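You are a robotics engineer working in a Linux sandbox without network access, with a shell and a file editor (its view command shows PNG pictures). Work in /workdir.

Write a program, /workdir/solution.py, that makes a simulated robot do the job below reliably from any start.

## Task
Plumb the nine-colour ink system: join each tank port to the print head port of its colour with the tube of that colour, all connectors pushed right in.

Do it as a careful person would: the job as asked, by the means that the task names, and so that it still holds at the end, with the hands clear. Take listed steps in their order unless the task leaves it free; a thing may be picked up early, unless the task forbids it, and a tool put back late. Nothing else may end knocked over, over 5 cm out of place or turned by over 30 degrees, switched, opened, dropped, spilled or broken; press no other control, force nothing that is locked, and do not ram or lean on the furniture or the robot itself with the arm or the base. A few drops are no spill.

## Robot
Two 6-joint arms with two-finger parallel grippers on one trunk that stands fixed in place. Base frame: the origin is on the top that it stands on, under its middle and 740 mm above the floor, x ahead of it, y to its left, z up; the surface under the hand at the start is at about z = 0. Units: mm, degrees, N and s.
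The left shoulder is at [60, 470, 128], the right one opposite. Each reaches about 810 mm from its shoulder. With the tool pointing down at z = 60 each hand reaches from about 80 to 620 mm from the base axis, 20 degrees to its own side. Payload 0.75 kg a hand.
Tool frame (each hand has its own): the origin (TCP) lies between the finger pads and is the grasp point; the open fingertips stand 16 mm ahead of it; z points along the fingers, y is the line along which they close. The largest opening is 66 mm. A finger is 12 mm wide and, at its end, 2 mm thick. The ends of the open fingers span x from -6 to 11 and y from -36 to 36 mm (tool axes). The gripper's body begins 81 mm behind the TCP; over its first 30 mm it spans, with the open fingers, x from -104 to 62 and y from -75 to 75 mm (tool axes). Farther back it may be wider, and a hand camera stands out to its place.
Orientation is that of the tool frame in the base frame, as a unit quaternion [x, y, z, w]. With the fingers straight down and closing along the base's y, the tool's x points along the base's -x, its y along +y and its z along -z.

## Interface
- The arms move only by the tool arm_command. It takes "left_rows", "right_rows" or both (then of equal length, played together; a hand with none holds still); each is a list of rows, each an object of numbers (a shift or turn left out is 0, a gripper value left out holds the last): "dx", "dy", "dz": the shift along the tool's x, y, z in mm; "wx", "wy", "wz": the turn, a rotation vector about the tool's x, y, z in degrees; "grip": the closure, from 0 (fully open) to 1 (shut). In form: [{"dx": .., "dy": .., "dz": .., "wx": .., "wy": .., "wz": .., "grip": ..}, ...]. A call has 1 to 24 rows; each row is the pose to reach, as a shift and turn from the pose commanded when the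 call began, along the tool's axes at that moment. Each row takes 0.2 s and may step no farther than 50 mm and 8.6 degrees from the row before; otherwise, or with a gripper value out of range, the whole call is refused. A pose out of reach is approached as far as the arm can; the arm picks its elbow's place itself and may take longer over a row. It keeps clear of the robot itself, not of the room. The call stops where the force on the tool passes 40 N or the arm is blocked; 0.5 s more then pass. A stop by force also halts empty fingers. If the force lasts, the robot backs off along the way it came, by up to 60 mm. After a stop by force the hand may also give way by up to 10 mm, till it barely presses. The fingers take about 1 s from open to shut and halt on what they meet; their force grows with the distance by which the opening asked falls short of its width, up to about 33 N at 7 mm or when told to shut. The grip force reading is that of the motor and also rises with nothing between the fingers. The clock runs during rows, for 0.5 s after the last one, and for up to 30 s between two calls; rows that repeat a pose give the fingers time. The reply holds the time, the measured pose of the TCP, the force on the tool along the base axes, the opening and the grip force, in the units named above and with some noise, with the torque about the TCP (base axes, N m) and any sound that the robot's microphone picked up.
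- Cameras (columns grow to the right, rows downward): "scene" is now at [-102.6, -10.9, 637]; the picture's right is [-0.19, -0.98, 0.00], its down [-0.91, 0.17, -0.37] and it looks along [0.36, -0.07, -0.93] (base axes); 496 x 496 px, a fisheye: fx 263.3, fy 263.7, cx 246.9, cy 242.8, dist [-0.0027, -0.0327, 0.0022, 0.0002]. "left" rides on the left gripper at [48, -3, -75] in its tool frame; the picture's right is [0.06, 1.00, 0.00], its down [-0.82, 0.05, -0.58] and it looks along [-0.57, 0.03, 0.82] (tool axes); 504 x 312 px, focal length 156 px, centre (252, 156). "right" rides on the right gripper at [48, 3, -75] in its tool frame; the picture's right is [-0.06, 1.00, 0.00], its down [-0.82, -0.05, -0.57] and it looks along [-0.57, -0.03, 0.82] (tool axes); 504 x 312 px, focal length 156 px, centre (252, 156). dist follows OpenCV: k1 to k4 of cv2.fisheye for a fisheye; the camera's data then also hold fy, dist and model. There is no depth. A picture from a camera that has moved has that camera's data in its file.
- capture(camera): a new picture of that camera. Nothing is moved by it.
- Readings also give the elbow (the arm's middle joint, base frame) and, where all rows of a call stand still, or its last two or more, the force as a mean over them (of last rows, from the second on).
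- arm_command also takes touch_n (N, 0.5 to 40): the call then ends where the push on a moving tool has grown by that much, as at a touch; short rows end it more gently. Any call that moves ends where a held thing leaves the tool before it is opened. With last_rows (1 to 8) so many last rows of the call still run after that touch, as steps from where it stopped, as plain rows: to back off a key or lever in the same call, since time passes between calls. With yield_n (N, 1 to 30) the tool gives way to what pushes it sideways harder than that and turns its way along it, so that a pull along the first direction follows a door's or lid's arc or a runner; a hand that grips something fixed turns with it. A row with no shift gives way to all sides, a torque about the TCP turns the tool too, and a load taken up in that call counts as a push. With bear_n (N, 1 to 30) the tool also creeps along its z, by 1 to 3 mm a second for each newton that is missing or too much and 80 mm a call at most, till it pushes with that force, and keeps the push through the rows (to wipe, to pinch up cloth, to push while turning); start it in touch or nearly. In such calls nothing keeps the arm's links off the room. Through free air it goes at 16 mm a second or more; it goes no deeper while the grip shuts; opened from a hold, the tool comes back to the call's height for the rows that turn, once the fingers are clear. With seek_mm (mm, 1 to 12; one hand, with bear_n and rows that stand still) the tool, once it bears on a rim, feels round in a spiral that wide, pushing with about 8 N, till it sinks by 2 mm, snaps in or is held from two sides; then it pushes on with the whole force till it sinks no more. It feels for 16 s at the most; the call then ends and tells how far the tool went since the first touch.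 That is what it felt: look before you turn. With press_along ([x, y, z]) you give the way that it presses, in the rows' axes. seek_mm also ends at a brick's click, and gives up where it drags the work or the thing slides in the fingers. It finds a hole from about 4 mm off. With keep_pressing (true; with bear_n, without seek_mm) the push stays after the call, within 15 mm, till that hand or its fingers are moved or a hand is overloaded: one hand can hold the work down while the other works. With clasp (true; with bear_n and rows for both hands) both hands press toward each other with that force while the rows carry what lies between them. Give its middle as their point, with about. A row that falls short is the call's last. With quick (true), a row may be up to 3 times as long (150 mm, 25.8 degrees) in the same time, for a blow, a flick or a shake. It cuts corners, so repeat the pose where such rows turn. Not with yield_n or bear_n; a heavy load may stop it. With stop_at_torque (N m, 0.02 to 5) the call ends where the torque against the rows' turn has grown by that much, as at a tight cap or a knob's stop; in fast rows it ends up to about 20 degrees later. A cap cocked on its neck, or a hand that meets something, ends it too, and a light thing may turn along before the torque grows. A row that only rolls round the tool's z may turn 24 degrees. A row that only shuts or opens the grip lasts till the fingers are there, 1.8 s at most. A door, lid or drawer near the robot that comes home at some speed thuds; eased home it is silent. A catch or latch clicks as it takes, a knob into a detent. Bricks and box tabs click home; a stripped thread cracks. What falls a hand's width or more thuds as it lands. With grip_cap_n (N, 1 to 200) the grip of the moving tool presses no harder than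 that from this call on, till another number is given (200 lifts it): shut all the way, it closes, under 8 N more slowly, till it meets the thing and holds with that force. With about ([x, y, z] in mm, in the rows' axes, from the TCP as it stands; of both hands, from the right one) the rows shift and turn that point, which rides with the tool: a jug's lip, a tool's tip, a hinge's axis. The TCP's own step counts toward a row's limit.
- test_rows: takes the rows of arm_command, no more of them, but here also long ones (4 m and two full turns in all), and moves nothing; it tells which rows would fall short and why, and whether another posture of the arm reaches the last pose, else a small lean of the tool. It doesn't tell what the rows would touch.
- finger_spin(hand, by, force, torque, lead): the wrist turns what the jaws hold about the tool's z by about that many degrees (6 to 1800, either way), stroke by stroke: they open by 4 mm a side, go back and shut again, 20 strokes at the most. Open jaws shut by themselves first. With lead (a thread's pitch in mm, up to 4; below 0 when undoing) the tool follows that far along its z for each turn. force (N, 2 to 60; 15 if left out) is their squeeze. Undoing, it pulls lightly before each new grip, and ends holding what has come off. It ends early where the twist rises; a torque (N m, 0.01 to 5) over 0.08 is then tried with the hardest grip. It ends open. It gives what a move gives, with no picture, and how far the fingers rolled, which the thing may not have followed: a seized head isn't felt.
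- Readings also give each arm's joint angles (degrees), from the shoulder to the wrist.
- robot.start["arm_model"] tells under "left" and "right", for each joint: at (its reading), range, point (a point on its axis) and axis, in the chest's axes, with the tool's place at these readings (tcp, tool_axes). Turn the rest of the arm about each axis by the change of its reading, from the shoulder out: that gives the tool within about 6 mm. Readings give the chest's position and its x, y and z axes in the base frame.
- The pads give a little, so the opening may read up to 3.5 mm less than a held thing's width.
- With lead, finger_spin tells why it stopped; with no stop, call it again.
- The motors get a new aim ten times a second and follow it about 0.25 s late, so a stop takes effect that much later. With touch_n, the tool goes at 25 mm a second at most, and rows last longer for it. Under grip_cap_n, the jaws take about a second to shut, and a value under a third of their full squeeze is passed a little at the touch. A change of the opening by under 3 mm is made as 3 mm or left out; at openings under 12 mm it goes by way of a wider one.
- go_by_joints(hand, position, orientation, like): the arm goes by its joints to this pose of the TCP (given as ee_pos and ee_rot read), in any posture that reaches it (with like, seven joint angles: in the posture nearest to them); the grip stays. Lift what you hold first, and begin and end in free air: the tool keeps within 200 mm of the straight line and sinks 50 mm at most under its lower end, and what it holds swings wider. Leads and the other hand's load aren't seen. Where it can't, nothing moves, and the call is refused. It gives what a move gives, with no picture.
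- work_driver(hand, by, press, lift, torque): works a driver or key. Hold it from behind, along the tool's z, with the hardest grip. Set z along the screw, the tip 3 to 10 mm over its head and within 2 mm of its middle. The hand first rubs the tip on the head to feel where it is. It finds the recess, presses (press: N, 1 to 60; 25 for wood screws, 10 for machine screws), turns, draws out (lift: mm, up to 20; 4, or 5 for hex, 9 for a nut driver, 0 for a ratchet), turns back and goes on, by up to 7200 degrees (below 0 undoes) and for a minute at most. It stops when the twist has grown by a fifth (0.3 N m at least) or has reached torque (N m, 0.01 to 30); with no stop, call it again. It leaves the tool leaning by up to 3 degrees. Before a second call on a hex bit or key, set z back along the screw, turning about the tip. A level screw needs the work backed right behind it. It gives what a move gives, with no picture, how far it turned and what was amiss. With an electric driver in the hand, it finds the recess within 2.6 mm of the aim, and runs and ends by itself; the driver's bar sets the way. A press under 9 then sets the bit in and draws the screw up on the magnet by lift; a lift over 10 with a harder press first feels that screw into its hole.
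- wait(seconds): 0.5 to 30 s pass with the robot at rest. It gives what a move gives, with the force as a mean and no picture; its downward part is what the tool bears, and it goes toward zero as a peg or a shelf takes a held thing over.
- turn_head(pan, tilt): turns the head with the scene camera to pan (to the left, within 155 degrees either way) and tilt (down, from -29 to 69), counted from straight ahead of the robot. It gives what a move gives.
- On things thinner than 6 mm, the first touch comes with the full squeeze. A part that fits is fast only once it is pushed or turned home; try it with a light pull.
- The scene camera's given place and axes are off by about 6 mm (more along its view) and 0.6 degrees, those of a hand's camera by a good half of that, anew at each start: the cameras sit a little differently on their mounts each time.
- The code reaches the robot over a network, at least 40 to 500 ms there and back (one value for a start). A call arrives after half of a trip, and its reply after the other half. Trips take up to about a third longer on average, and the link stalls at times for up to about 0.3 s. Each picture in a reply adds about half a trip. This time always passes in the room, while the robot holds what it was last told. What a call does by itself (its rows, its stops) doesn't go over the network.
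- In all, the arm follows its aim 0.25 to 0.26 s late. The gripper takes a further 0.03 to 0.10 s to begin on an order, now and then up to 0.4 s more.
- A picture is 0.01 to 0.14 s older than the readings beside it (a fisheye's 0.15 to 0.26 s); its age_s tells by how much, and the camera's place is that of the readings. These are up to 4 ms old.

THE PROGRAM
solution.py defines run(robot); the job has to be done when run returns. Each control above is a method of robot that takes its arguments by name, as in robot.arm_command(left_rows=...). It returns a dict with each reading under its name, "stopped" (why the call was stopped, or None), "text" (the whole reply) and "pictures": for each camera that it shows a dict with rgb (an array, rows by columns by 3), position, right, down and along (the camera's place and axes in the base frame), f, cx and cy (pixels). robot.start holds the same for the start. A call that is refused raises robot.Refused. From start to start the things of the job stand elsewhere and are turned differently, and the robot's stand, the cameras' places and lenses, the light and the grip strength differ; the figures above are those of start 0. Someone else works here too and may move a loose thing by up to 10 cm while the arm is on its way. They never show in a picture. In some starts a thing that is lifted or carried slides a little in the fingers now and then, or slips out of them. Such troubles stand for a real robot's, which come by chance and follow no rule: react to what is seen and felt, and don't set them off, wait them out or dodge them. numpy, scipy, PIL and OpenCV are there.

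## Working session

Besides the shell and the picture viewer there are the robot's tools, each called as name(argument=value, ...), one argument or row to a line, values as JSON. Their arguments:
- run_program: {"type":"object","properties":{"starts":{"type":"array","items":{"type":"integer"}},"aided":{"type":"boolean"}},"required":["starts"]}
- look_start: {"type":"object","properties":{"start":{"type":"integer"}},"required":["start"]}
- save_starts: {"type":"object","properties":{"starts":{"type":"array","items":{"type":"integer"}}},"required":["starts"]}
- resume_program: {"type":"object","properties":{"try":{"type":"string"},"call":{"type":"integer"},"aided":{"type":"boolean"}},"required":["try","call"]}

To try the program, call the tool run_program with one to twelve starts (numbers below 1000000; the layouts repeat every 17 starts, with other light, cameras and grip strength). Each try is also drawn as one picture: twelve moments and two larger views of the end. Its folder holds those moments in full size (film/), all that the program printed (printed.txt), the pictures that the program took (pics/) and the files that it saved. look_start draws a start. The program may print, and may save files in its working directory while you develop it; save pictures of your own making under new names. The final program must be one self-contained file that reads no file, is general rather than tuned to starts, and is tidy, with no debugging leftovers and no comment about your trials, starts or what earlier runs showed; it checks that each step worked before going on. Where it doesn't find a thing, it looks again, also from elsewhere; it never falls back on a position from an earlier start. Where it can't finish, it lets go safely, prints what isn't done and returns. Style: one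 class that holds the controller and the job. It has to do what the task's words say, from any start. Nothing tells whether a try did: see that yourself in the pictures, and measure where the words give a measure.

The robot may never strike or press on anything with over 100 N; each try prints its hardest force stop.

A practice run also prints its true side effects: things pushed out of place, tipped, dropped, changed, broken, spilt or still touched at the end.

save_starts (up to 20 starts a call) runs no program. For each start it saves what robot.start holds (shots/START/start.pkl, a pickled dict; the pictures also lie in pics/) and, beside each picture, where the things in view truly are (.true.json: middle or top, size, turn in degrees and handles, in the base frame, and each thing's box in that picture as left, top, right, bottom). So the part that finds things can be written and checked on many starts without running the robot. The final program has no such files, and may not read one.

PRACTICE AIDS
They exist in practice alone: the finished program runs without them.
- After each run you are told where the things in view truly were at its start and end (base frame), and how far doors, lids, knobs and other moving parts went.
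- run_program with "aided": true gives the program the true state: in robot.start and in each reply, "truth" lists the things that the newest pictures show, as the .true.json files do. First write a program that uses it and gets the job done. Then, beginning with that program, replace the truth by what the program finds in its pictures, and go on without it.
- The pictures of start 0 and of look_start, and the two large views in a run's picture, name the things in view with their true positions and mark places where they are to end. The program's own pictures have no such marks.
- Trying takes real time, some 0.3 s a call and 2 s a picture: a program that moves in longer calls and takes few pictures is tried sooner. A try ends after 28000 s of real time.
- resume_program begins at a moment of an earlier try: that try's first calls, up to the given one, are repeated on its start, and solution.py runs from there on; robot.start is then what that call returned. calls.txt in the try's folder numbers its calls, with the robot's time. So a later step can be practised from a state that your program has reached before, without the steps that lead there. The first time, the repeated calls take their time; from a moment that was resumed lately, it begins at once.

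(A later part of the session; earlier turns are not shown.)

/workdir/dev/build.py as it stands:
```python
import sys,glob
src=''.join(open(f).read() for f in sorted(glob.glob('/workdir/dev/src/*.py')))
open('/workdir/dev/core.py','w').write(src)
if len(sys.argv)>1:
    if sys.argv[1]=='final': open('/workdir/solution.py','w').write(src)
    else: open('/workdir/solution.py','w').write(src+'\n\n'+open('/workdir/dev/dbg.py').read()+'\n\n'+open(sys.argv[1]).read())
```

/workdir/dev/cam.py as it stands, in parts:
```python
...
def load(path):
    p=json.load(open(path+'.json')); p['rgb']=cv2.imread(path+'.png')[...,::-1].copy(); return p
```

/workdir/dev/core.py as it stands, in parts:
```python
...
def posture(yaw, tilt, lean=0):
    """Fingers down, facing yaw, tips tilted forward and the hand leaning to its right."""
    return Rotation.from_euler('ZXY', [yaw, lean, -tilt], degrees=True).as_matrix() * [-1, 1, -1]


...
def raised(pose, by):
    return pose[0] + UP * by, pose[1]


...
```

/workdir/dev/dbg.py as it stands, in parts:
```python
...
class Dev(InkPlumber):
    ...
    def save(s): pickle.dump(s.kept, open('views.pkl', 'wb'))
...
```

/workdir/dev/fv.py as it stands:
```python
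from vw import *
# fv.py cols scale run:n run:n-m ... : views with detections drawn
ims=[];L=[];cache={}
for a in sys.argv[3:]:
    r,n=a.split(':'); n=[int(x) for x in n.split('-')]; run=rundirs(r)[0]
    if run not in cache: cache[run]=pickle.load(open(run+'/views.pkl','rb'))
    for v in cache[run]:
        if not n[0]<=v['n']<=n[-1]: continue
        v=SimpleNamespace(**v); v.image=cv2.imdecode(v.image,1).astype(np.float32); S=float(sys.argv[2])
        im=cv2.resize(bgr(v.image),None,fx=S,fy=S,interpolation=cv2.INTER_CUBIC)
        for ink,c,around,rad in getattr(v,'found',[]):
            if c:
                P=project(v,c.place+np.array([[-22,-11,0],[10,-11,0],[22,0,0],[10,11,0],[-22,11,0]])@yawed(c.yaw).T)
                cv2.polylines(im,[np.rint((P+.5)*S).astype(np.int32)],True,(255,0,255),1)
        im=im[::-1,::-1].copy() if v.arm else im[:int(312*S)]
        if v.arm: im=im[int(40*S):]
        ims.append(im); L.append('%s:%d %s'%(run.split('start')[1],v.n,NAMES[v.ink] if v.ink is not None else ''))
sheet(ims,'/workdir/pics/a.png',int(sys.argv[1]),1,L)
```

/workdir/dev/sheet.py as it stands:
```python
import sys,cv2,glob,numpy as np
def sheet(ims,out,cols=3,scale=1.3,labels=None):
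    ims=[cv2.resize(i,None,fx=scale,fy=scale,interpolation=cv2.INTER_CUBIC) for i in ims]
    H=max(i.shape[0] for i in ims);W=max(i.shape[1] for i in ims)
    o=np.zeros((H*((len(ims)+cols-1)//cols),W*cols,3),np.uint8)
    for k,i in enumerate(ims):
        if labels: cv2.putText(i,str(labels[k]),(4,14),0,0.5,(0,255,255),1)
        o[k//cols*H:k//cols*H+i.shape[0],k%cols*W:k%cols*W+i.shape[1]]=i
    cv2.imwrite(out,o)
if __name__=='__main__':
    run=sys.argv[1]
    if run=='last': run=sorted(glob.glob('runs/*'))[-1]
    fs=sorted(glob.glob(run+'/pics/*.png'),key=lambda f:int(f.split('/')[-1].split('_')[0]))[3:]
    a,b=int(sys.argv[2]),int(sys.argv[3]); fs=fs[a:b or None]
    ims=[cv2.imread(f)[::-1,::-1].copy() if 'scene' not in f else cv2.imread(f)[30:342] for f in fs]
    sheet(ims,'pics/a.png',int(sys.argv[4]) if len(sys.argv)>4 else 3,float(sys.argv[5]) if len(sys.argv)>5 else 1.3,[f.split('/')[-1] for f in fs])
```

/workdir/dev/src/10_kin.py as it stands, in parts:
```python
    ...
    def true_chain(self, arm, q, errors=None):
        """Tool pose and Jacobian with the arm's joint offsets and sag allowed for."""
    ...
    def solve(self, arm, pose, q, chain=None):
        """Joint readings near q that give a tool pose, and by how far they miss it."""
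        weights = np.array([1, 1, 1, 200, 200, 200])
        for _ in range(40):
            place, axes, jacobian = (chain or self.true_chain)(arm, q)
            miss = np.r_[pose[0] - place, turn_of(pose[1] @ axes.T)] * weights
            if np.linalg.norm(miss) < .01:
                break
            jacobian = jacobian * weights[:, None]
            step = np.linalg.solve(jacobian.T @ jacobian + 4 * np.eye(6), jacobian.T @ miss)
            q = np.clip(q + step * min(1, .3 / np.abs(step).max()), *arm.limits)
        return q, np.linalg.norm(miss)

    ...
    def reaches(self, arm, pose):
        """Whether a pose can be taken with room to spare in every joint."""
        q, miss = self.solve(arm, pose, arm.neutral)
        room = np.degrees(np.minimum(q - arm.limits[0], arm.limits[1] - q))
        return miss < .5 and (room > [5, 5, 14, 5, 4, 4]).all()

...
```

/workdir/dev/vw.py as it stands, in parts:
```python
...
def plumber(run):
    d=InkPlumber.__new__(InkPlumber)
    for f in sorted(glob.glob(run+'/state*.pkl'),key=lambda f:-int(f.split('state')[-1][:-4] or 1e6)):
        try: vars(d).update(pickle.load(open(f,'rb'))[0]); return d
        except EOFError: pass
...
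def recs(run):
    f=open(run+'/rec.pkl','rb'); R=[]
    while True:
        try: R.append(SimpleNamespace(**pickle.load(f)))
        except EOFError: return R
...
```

```bash
cd /workdir/dev; python3 s.py '023_start[0567]' 2>&1 | cut -c1-900 | awk '!/!.* a pose is out of reach.*a pose is out/ || n++<2'
```

```text
## 023_start0 done 10 clean 9 snap depth 
45 L teal @49(1.30 441 353 94) g[0,-18] t0.5/0.6 h(-1.4 4.5 1.8) felt0.3 h(2.9 0.4 8.7) tap2.3 p11:4.1 h(-1.5 5.4 0.9) felt0.3 h(2.8 0.4 8.8) tap1.8 p11:3.9 h(-1.2 5.2 0.7) tap1.1 p11:5.6 SNAP19:11.5
142 R red @146(1.50 435 -83 -91) g[0,6] t0.1/0.1 !152 a pose is out of reach! !153 a pose is out of reach! !154 a pose is out of reach!
205 R grey !205 a pose is out of reach! !206 a pose is out of reach! !207 a pose is out of reach!
## 023_start5 done 18 clean 16 snap depth 
145 L grey @149(1.30 391 339 88) t0.3 h(1.8 0.2 4.6) felt-0.3 h(1.4 0.2 3.7) tap1.5 p11:5. SNAP19:10.9
508 R orange @512(1.10 167 -160 -147) g[16,-24] st(1.0 -8) d-8:2.4 t2.4/2.9 w12.8 h(4.6 0.2 -2.) felt-4.1 h(5.1 0.2 -2.5) tap0.9 p11:1.3 h(5.8 0.2 -0.5) felt1.3 h(6. 0.2 -0.5) tap1.4 p11:5.8 SNAP23:12.7
## 023_start6 done 18 clean 14 snap depth 
70 L teal @74(1.45 473 401 104) g[-24,-24] t1.8/3.9 h(-0.7 0.2 -0.1) <85 stopped in row 3 (left hand): the held thing left the tool; the comman> tap1.4 p11:11.7 <93 stopped in row 2 (left hand): the force on the tool passed its limit a> !96 its connector slipped out of the fingers! @104(1.43 445 390 54) g[0,-12] t1.9/1.9 h(1.1 -0.1 -1.8) tap2. p11:6.5 SNAP19:11.9
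201 R grey @205(1.27 384 -101 -84) t-0.1 h(-1.3 0.1 0.4) tap-1. p11:-0.8 h(-1.8 0.5 4.3) felt-1.7 h(-1.5 0.4 3.7) tap1.2 p11:6.9 SNAP19:11.5
416 R blue @420(1.36 222 -156 -118) g[0,-12] st(1.0 -8) d-8:-1.1 t-1.1/-1.0 h(-0.1 0.1 0.1) tap0. p11:5. h(-0.2 0.2 0.5) felt-1.0 h(-0.4 0.2 0.7) tap1.2 p11:6. SNAP15:11.
497 R black @502(0.63 171 -115 -148) g[24,-24] 508:shift 42 [201.7 -87.7 -130.2] [180, 0] -0.1 [300. -140.] 510:tube [200.2 -86.4 -142.2] 0.65 t-1.5 w2.1 @522(1.16 293 -149 -87) t-0.7 h(-0.8 -0. -0.2) tap0.2 p11:5.4 SNAP15:10.2
## 023_start7 done 17 clean 16 snap depth 
45 L teal @49(1.40 440 457 91) g[-8,-12] t2.1/3.3 h(0.5 0.1 -0.6) tap1.4 p11:4.5 h(0.1 0.2 0.3) felt-0.5 h(-0.2 0.3 0.7) tap1. p11:5.4 SNAP19:10.8
246 R grey @250(0.84 373 -22 92) !250 its connector lies another way than it seemed! @256(0.46 373 -66 -90) !256 its connector is not where it was! @262(0.92 372 -44 87) !262 its connector lies another way than it seemed!
587 R grey @595(0.51 374 -63 -89) !595 its connector is not where it was! @603(0.49 374 -63 -89) !603 its connector is not where it was! @613(0.73 373 -65 -83) @621(0.24 374 -74 -88) !621 its connector is not where it was!
624 R grey @628(0.68 373 -65 -85) @640(0.76 374 -63 -89) @650(0.21 376 -72 -81) !650 its connector is not where it was! @658(0.29 373 -74 -90) !658 its connector is not where it was! @668(0.50 397 -341 94) !668 its connector is not where it was!
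```

```bash
cd /workdir/dev; python3 s.py '023_start1?' 2>&1 | cut -c1-1500
```

```text
## 023_start11 done 18 clean 18 snap depth 
## 023_start13 done 18 clean 17 snap depth 
197 R green @201(1.28 436 -57 -61) g[0,6] t1.0/5.2 h(-5.2 -0.1 -6.6) felt-6.7 h(-7.3 -0.2 -1.3) tap0.2 p11:4.2 h(-2. 0.1 0.7) felt8.8 h(1.7 0.3 0.2) tap2.7 p11:4.1 h(-3.4 5.6 0.9) tap-1. p11:-0.8 h(-0.1 -0. -4.6) tap1.7 p11:2. h(0.2 -0.1 -1.2) felt2.5 h(-8. -0.1 -3.7) !294 its connector has slid back in the fingers! @301(1.37 455 -61 -18) g[0,12] t-0.1/1.7 h(0.9 -0.1 -8.1) felt-1.6 h(0.4 -0.2 -6.7) tap1.1 p11:4.9 <335 heard: pop> h(0.7 -0.2 -0.) felt0.8 h(-0.7 -0.1 -11.5) tap0.5 p11:3.3 SNAP19:8.2 366:reseat green 11.9 p11:7.3 377:reseat red 11.9 p11:5.9 388:reseat teal 12.6 p11:5.6 399:reseat grey 12.2 p11:7.2 410:reseat red 11.9 p11:6.7 421:reseat teal 11.9 p11:6.7 432:reseat grey 11.9 p11:6.6
   pre 27 sight failed
## 023_start15 done 17 clean 15 snap depth 
122 L grey look(0.18 539 502 77) 130:shift 66 [450.9 313.7 54.5] [0, -15] 0.7 [380. 380.] 132:tube [450.5 314. 51.5] 0.73 t2.4 w3.1 @144(1.41 389 379 59) st(1.0 -8) d-8:3.0 t3.0/3.2 h(0.6 -0.1 -1.5) tap2.3 p11:6.4 h(1. 0.1 -5.5) felt1.4 h(1.2 -0.1 -2.2) tap1.7 p11:5.6 SNAP19:10.9
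219 L red @223(1.42 435 410 85) g[0,-6] d0:4.8 t4.8/6.8 w13.4 <229 heard: thud | stopped in row 5 (left hand): the held thing left the to> !229 its connector slipped out of the fingers! look(0.57 431 397 79) @239(1.45 434 408 77) g[0,-12] d0:5.7 t5.7/7.1 w12.9 h(6.8 3.2 2.2) felt8.9 h(4.5 0.2 -0.2) tap-0.5 p11:7.8 <275 stopped in row 3 (left hand): the force on the tool passed its limit a> h(1.1 0.1 -0.5) felt9.5 h(9.3 0.4 1.) !297 its connector has slid back in the fingers! @306(1.04 435 404 64) g[0,-12] t2.8/3.3 h(7.6 0.3 0.1) felt8.8 h(-0.4 -0. -0.2) !335 its connector has slid back in the fingers!
363 L green @367(1.22 369 377 81) st(1.0 8) d8:5.5 t5.5/6.3 h(-2.1 0.3 1.7) tap0.7 p11:3.5 h(-2.1 0.3 1.1) felt-0.6 h(-2.6 0.4 2.3) tap0.6 p11:4.3 SNAP27:10.8
729 L red @733(1.06 434 396 59) g[0,-12] t2.6/3.0 h(5.9 0.7 2.) felt7.8 h(1.7 -0. -0.8) nohole tap-4. p11:-3.9 h(-2.4 0.1 0.5) felt-6.4 h(6.4 0. -1.6) tap2.5 p11:7.2 p27:15.2 h(-2.3 0. -0.1) nohole tap1.3 p11:12.9 <805 stopped in row 3 (left hand): the force on the tool passed its limit a> p27:14.2 h(5.7 0.1 -1.6) nohole tap2. p11:14.4 <817 stopped in row 2 (left hand): the force on the tool passed its limit a> h(2.8 -0.3 -4.4) nohole felt9.0 h(-5.1 -0.4 -12.7) nohole !839 its connector has slid back in the fingers! @848(0.83 433 393 17) g[-8,0] t2.1/2.2 h(-0.1 3.7 0.7) felt5.1 h(-1.1 -0.1 -1.7) tap-1.2 p11:-0.8 h(4.9 -0. -2.3) felt4.9 h(-2.7 -0. -0.6) !902 its connector has slid back in the fingers! @909(1.01 432 393 28) g[0,-12] t2.1/2.3 h(6. 0.3 -0.1) felt8.1 h(-0.5 -0.1 -0.9) !937 its connector has slid back in the fingers!
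941 L red @945(0.98 433 393 28) g[0,-12] t2.3/2.5 h(0.7 4.3 0.8) felt3.5 h(-0.9 0. -0.9) tap-1.5 p11:-1.2 h(5.3 0.1 -0.9) felt4.9 h(-0.7 0. -4.) !997 its connector has slid back in the fingers! @1004(1.18 434 390 26) g[0,-12] t2.1/2.1 h(-0.9 5.8 0.8) felt4.9 h(5.3 -0. -4.8) tap3.1 p11:4. h(-2.3 -0.1 -2.9) felt-2.9 h(-4. -0.1 -1.5) tap-1.5 p11:-1.5 h(4.6 0.1 -0.8) tap2. p11:9. p27:20.6 <1072 stopped in row 2 (left hand): the force on the tool passed its limit a> h(3.4 -0.1 -9.1) nohole tap1.8 p11:13. <1085 stopped in row 3 (left hand): the force on the tool passed its limit a> h(-6.8 -0. 0.4) nohole felt9.0 h(13. 1.1 2.2) nohole tap2.5 p11:14.4 <1115 stopped in row 3 (left hand): the force on the tool passed its limit a> h(-4.3 9.8 -0.9) !1119 its connector has slid back in the fingers! @1128(0.90 427 388 14) t2.0 h(5.2 0.3 -0.3) felt9.2 h(-0.9 -0. -0.8) !1156 its connector has slid back in the fingers!
```

```bash
cd /workdir/dev; python3 s.py '023_start9' 2>&1 | cut -c1-1800
```

```text
## 023_start9 done 17 clean 17 snap depth 
45 R red @49(1.44 424 -129 -90) g[0,6] st(5.0 0) 53:shift 42 [427.3 -88.1 -90.8] [0, 15] 1.1 [360. -200.] 55:tube [426.3 -88.1 -90.8] 0.78 t0.7 w2.5 @67(1.47 357 -207 -68) t0.1 h(-0.4 -0. -0.2) tap1. p11:4.6 SNAP19:11.1
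190 R grey @194(1.30 427 -112 -70) d-8:5.6 t5.6/13.7 w3.1 !201 the fingers missed its connector! @207(1.37 431 -110 -68) g[0,6] d-8:3.3 t3.3/6.1 <216 heard: pop | stopped in row 10 (right hand): the force on the tool pas> !216 the hand met something on its way! look(-0.52 357 -147 -3) @228(1.40 248 -40 -135) g[24,-12] st(1.0 -8) d-8:2.8 t2.8/8.4 w9.7 !234 the fingers missed its connector! 241:reseat red 0.0
661 R grey @665(1.32 247 -52 -127) g[24,0] t0.5/1.0 <672 heard: pop> h(-2.7 -0.1 0.) nohole tap2.1 p11:16.3 h(-2.7 -0.1 0.) nohole felt9.5 h(0.3 -0.1 -8.) nohole !706 its connector has slid back in the fingers! @713(1.28 279 -133 -6) t0.4 h(-2. 0. 0.4) nohole tap1.6 p11:15.8 h(-2. 0.1 0.6) nohole felt7.3 h(0.1 -0.2 -4.2) nohole !754 its connector has slid back in the fingers! @765(1.38 266 -166 -10) t0.4 h(-1.4 -0.1 0.1) nohole tap2.2 p11:15.1 h(-1.5 -0. 0.1) nohole felt9.1 h(1.2 -0.2 -6.5) nohole !805 its connector has slid back in the fingers! 813:reseat orange 11.8 p11:6.8 824:reseat pink 11.8 p11:6.8 835:reseat green 11.8 p11:6.3 846:reseat red 11.9 p11:6.8 857:reseat yellow 11.8 p11:8.4 868:reseat blue 11.8 p11:7. 879:reseat teal 11.8 p11:6.6 890:reseat black 11.8 p11:7.4 901:reseat green 11.9 p11:6.9 912:reseat orange 11.8 p11:6.9 923:reseat yellow 12.5 p11:6.6 934:reseat pink 11.8 p11:7.4 945:reseat red 11.9 p11:8.2 956:reseat teal 12.2 p11:7.4 967:reseat blue 12.5 p11:7.2 978:reseat grey 0.0
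981 R grey @989(1.45 262 -177 -10) t0.6 h(-2.3 -0.1 -0.) nohole tap1.7 p11:17. h(-2.1 0.1 0.5) nohole felt8.7 h(0.6 -0.1 -6.4) nohole !1029 its connector has slid back in the fingers! @1036(1.43 260 -182 -9) t0.4 h(-1.8 0. 0.4) nohole tap1.5 p11:17.2 h(-1.8 -0. 0.4) nohole felt9.5 h(1.3 -0. -7.6) nohole !1076 its connector has slid back in the fingers! @1084(0.87 254 -189 -10) !1084 its connector lies another way than it seemed!
1088 L grey @1092(1.25 384 250 -90) !1092 its connector lies another way than it seemed! @1098(1.37 384 261 89) st(1.4 0) t0.1 h(3.3 4.2 0.) nohole felt9.3 h(11.1 -0.1 -1.1) tap1.8 p11:10.3 h(-5.1 -0.2 -5.1) felt3.2 h(-3.9 -0.2 -7.2) nohole !1154 its connector has slid back in the fingers! @1161(1.38 450 282 27) gNone 1165:shift 42 [414.1 262.3 27.3] [0, 0] 0.1 [340. 320.] 1167:tube [412.7 265. 12.3] 0.42 t0.3 w2.2 @1179(1.53 320 407 131) t0.2 h(-2.9 0. 1.1) tap0.9 p11:5.8 SNAP15:10.3
```

```bash
cd /workdir/dev; awk '/===== right red/{f=1} f' ../runs/023_start0/notes.txt | head -36 | cut -c1-230; python3 - <<'E'
from vw import *
d=plumber('/workdir/runs/023_start0'); a=d.right
print(np.degrees(a.q),np.degrees(a.plan),np.degrees(a.limits),np.degrees(a.neutral),a.anchored,sep='\n')
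for r in recs('/workdir/runs/023_start0'):
    if 143<r.n<156: print(r.n,np.degrees(r.q),np.degrees(r.aim))
E
```

```text
> 142 ===== right red t 228.3
#143 arm_command {'right_rows': 10} t 231.8 real 2.6 
    right at [420.3 -93.6 200.5] err [0.3 1.4 0.5] [-0.1  0.2 -0.1] F [-10.4 -10.3  -4.8] w 23.8 way [-1  1 -1  1  1 -1] trim [0. 0. 0.]
#144 capture {'camera': 'right'} t None real 1.5 
> 144 found 200 1.39 435 -83 -93
> 144 grasp [0, 12]
#145 arm_command {'right_rows': 18} t 236.8 real 4.1 
    right at [433.8 -75.4  68.9] err [0.5 0.7 9.3] [ 1.  -0.7  0.1] F [7.8 9.9 1.4] w 23.8 way [ 1 -1  1  1 -1  1] trim [0. 0. 0.]
#146 capture {'camera': 'right'} t None real 0.9 
> 146 found 30 1.50 435 -83 -91
> 146 grasp [0, 6]
> 146 steps [ 0.6  0.   1.  -8. ]
#147 arm_command {'right_rows': 4} t 239.0 real 1.7 
    right at [432.1 -76.3  44.4] err [-0.  -0.1 -0.4] [0.2 0.1 0.1] F [-0.6 -0.3  2.3] w 16.7 way [-1  1  1  1 -1  1] trim [0. 0. 0.]
#148 arm_command {'right_rows': 3} t 240.4 real 1.3 
    right at [432.9 -76.2  31.5] err [-0.6  0.  -0.3] [ 0.   0.1 -0.2] F [-0.9 -0.3  3. ] w 16.7 way [-1  1  1  1 -1  1] trim [0.  0.1 0.4]
#149 arm_command {'right_rows': 3} t 241.8 real 1.2 
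    right at [434.9 -76.5  20.9] err [ 0.2 -0.2  0.6] [ 0.2 -0.1 -0.1] F [0.2 2.3 2.2] w 16.7 way [-1  1  1  1 -1  1] trim [0.4 0.1 0.6]
#150 arm_command {'right_rows': 3} t 243.3 real 1.1 
    right at [434.8 -76.7  19.4] err [-0.2 -0.4  1.6] [ 0.1  0.1 -0.1] F [-2.3 -2.8  6.7] w 16.7 way [-1  1  1  1 -1  1] trim [0.4 0.1 0.6]
> 150 down 0 0.1
#151 arm_command {'right_rows': 1} t 244.3 real 0.9 
    right at [434.8 -76.7  19.3] err [-0.3 -0.4  2.2] [ 0.1  0.1 -0.1] F [1.4 3.4 9.4] w 17.0 way [-1  1  1  1 -1  1] trim [0.4 0.1 0.6]
#152 arm_command {'right_rows': 1} t 245.5 real 2.2 
> 152 closed table 0.1 0.1 11.9 33.5
> 152 SETBACK a pose is out of reach
#153 arm_command {'right_rows': 1} t 247.2 real 2.4 
> 153 SETBACK a pose is out of reach
#154 arm_command {'right_rows': 1} t 248.3 real 0.9 
> 154 SETBACK a pose is out of reach
#155 arm_command {'right_rows': 1} t 249.4 real 1.0 
> 155 ===== left red t 249.4
#156 arm_command {'left_rows': 9} t 252.3 real 2.6 
    left at [445.9 504.4 200.6] err [ 0.4 -1.9  0.6] [-0.2  0.1 -0.1] F [-8. -1. -4.] w 24.6 way [-1  1 -1  1  1 -1] trim [0. 0. 0.]
#157 capture {'camera': 'left'} t None real 1.1 
> 157 found 200 1.48 445 506 88
[ 52.9  59.7  34.6 -16.6 102.  145.8]
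[ 52.9  60.3  33.7 -16.8 102.3 145.9]
[[-175. -104.   13. -175. -105. -175.]
 [ 175.   70.  178.  175.  126.  175.]]
[  0.3 -19.3  91.   -0.1 108.8   0.2]
True
145 [ 54.5  53.4  37.8 -20.9 101.8 149.8] [ 54.6  51.8  37.2 -20.9 102.2 149.8]
147 [ 53.   58.5  32.2 -16.8 105.5 145. ] [ 53.   58.2  31.7 -17.  105.7 145.2]
148 [ 53.   59.2  33.1 -16.7 103.9 145.7] [ 52.9  58.9  32.9 -16.9 104.  145.6]
149 [ 52.9  59.7  34.3 -16.7 102.2 146.1] [ 52.7  59.6  33.5 -16.8 102.6 145.9]
150 [ 52.8  60.   34.  -16.7 102.4 146. ] [ 52.7  59.8  33.7 -16.8 102.3 146. ]
151 [ 52.8  60.   34.  -16.7 102.3 146. ] [ 52.7  59.8  33.7 -16.8 102.2 146. ]
152 [ 52.9  59.8  34.4 -16.7 102.3 145.8] [ 52.7  59.8  33.7 -16.8 102.2 146. ]
153 [ 52.9  59.7  34.5 -16.9 101.9 146. ] [ 52.7  59.8  33.7 -16.8 102.2 146. ]
154 [ 52.8  59.8  34.3 -16.8 102.1 145.9] [ 52.7  59.8  33.7 -16.8 102.2 146. ]
155 [ 52.8  59.8  34.3 -16.8 102.1 145.9] [ 52.7  59.8  33.7 -16.8 102.2 146. ]
```

```bash
cd /workdir/dev; python3 - <<'E'
p='src/10_kin.py'; s=open(p).read()
old=s[s.index("            jacobian = jacobian * weights[:, None]\n"):s.index("            q = np.clip(q + step")]
s=s.replace(old,"""            jacobian = jacobian * weights[:, None]
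            jacobian *= np.where(miss @ jacobian < 0, q > arm.limits[0], q < arm.limits[1])
            step = np.linalg.solve(jacobian.T @ jacobian + (4 + miss @ miss / 5) * np.eye(6), miss @ jacobian)
""")
open('/tmp/new.py','w').write(s)
E
cat > t21.py <<'E'
from vw import *
d=plumber('/workdir/runs/023_start0'); a=d.right
p=d.true_chain(a,a.plan)[:2]; q=a.plan
for h in (10,32,50,77,120):
    q,m=d.solve(a,raised(p,h),q); print(h,np.degrees(q),m,d.true_chain(a,q)[0]-p[0])
rng=np.random.default_rng(1); import time; t=time.time(); out=[]
for i in range(400):
    arm=d.arms[i%2]; pose=(np.array([rng.uniform(120,480),100+arm.side*rng.uniform(100,420),rng.uniform(20,200)]),posture(arm.side*rng.uniform(-20,130),22,rng.uniform(-24,24)))
    out.append(np.r_[d.solve(arm,pose,arm.neutral)[0],d.reaches(arm,pose)])
print(time.time()-t); np.save(sys.argv[1],out)
E
python3 t21.py /tmp/o.npy; cp /tmp/new.py src/10_kin.py; python3 build.py; python3 t21.py /tmp/n.npy; python3 -c "
import numpy as np
o,n=np.load('/tmp/o.npy'),np.load('/tmp/n.npy'); print(o[:,6].sum(),n[:,6].sum(),(o[:,6]!=n[:,6]).sum(),np.abs(o-n)[(o[:,6]>0)&(n[:,6]>0)].max())"
python3 fv.py 3 1 023_start7:248-262 023_start7:589-595 023_start7:626-640
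```

```text
10 [ 52.9  60.   32.4 -16.9 103.8 145.4] 0.000565396514607611 [-0. -0. 10.]
32 [ 52.9  59.8  28.5 -17.2 107.7 144.1] 6.423567221320482e-05 [-0. -0. 32.]
50 [ 52.9  60.6  23.5 -17.6 111.7 142.8] 0.0002443547686900666 [-0. -0. 50.]
77 [ 52.9  70.   13.  -20.4 126.  136.7] 76.69853150621164 [-19.3 -26.1  24.8]
120 [  53.3   53.1   47.4 -127.3  102.9  -67.7] 655.4934147995743 [ 82.  -40.8 312. ]
3.8392672538757324
10 [ 52.9  60.   32.4 -16.9 103.8 145.4] 0.0007493842654204818 [-0. -0. 10.]
32 [ 52.9  59.8  28.5 -17.2 107.7 144.1] 0.00011879845687223129 [-0. -0. 32.]
50 [ 52.9  60.6  23.5 -17.6 111.7 142.8] 0.00043371032127460205 [-0. -0. 50.]
77 [ 52.9  70.   13.  -20.  125.8 137.3] 5.393990512354508 [-19.7 -24.9  24. ]
120 [ 53.   59.2  13.  -19.5 120.9 138.5] 11.080964279727816 [ -4.8  -6.3 117.3]
3.7769036293029785
332.0 332.0 0 0.0005007721553007549
```

View /workdir/pics/a.png

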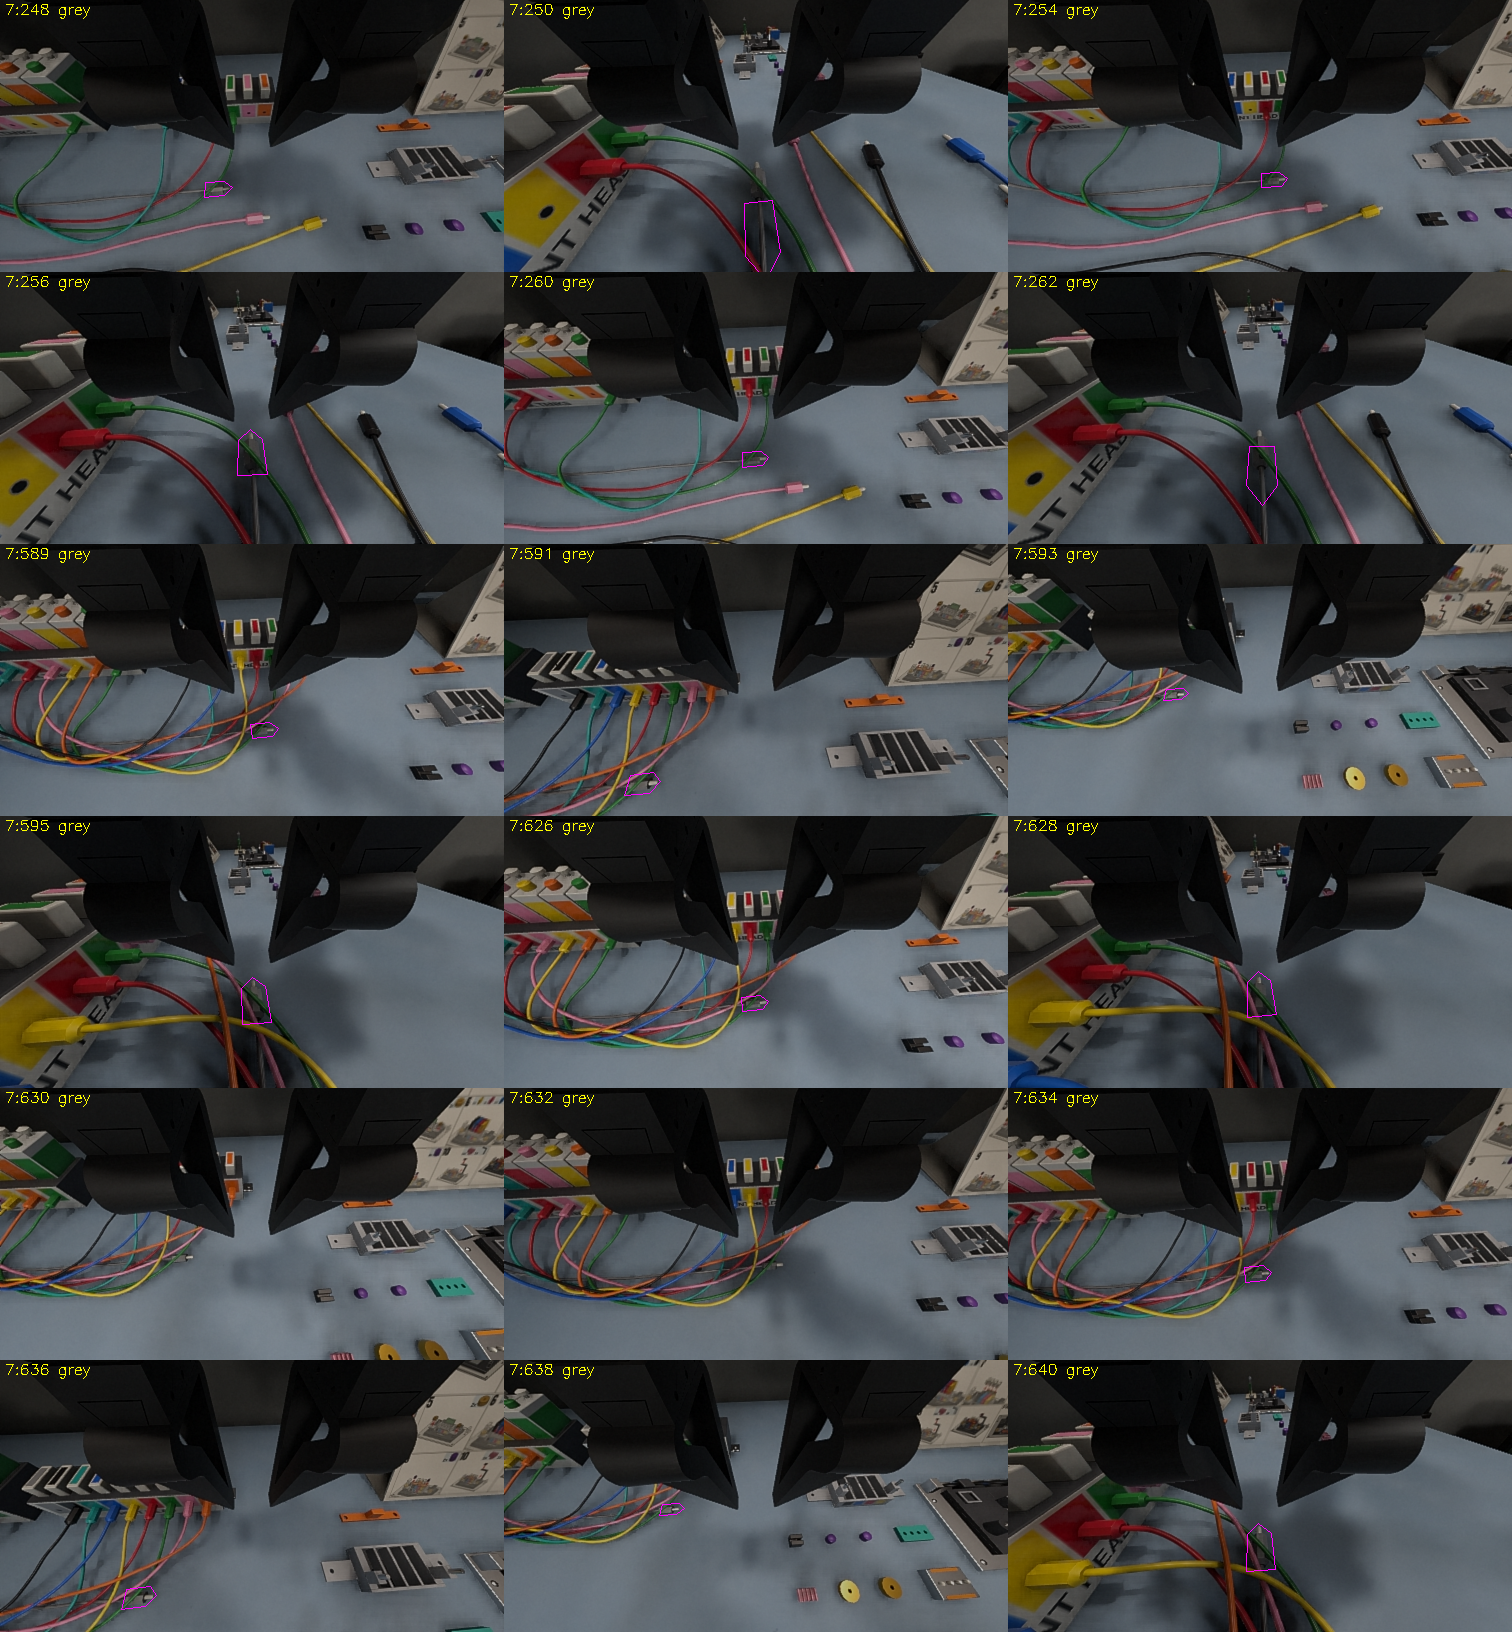

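```bash
cd /workdir/dev; python3 fv.py 3 1 023_start9:47-49 023_start9:192-240 023_start9:663-676 023_start9:1090-1110
```

```text
(no output)
```

View /workdir/pics/a.png

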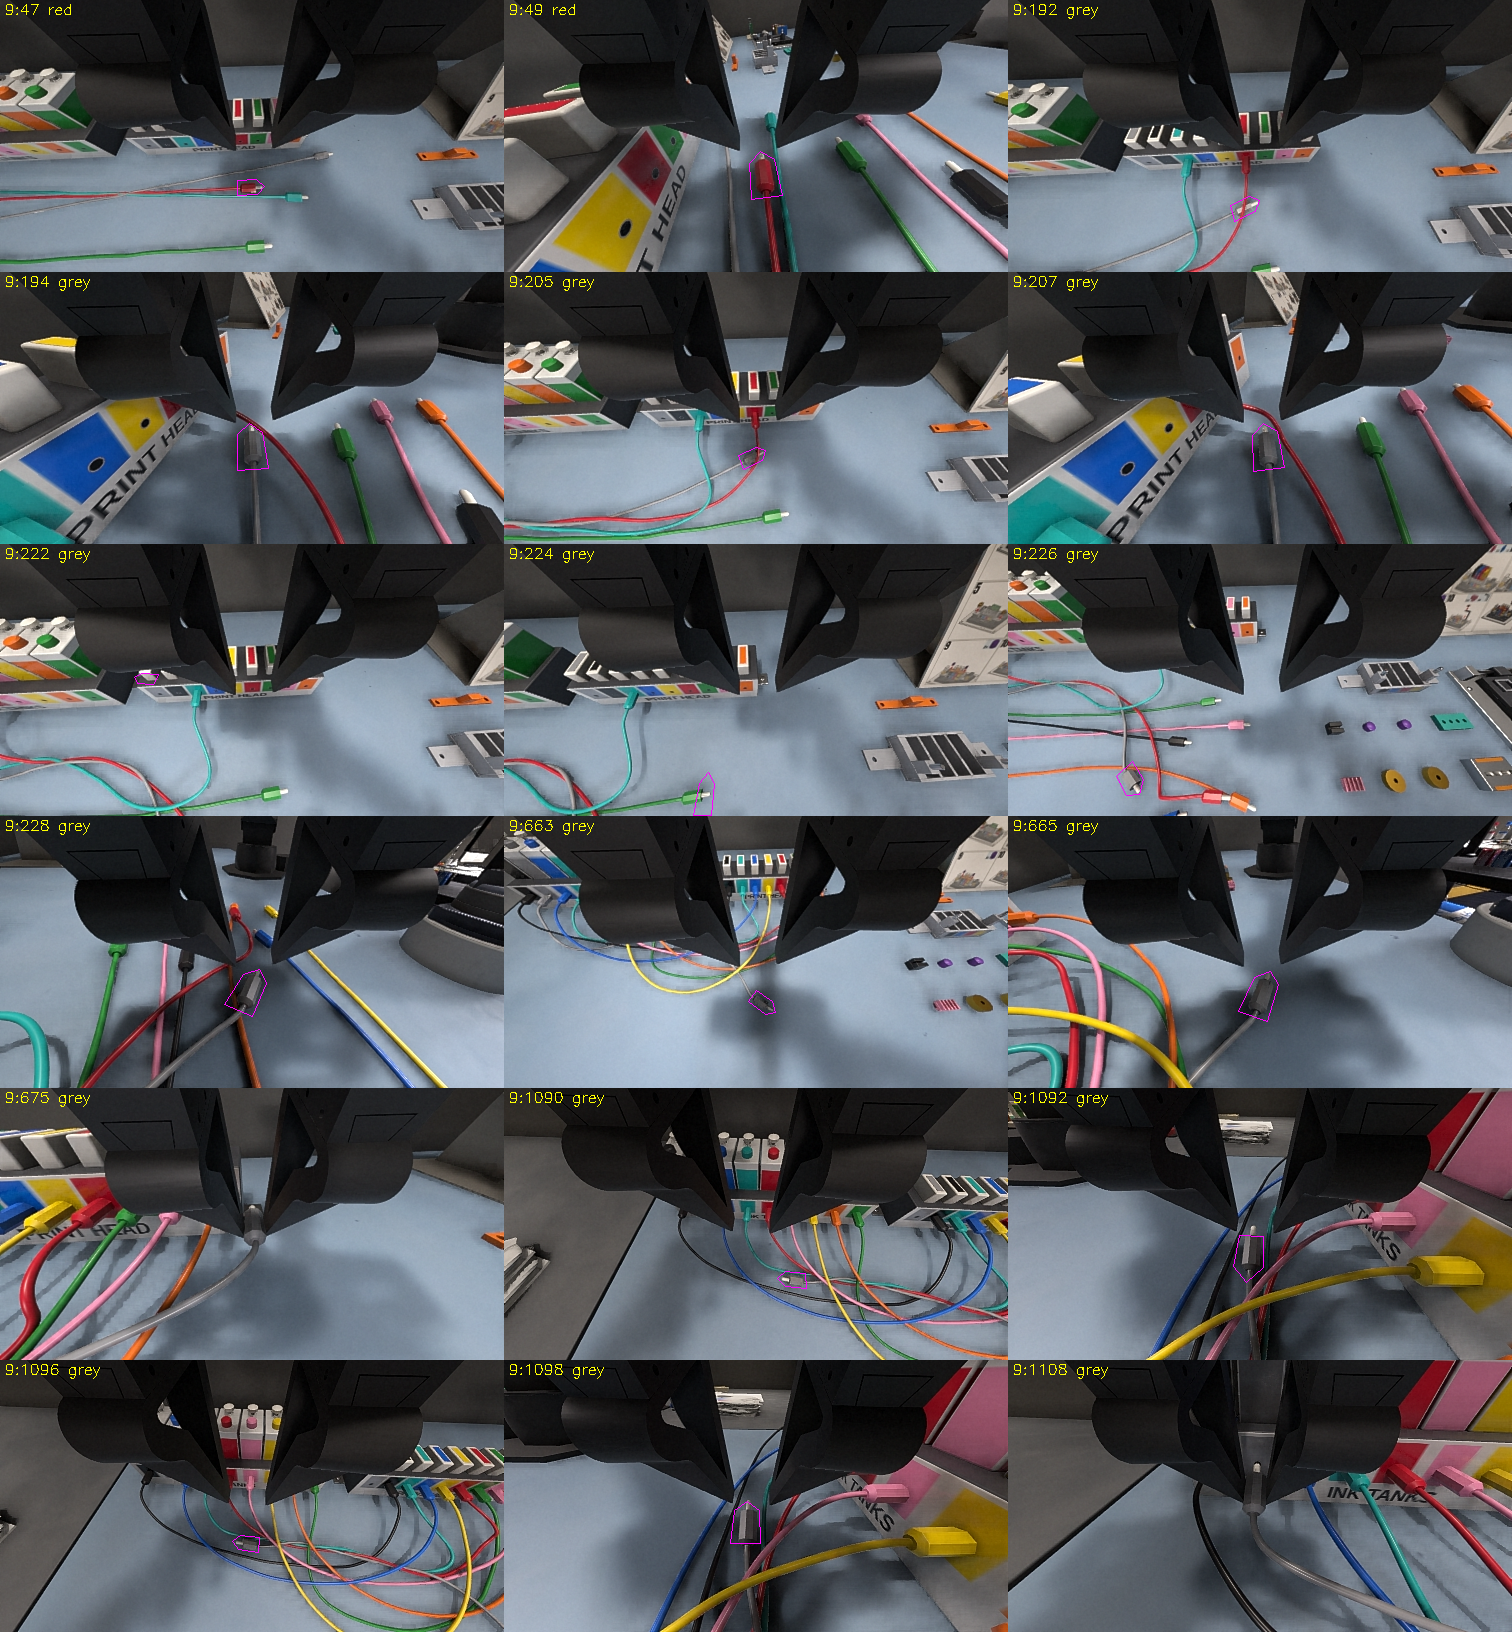

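```bash
cd /workdir/dev; python3 fv.py 3 1 023_start13:199-201 023_start13:299-301 023_start15:124-144 023_start15:221-239 023_start15:306 ; cp ../pics/a.png ../pics/b.png; python3 hv.py '023_start1[35]' 195 345 7 3.1 m
```

```text
(no output)
```

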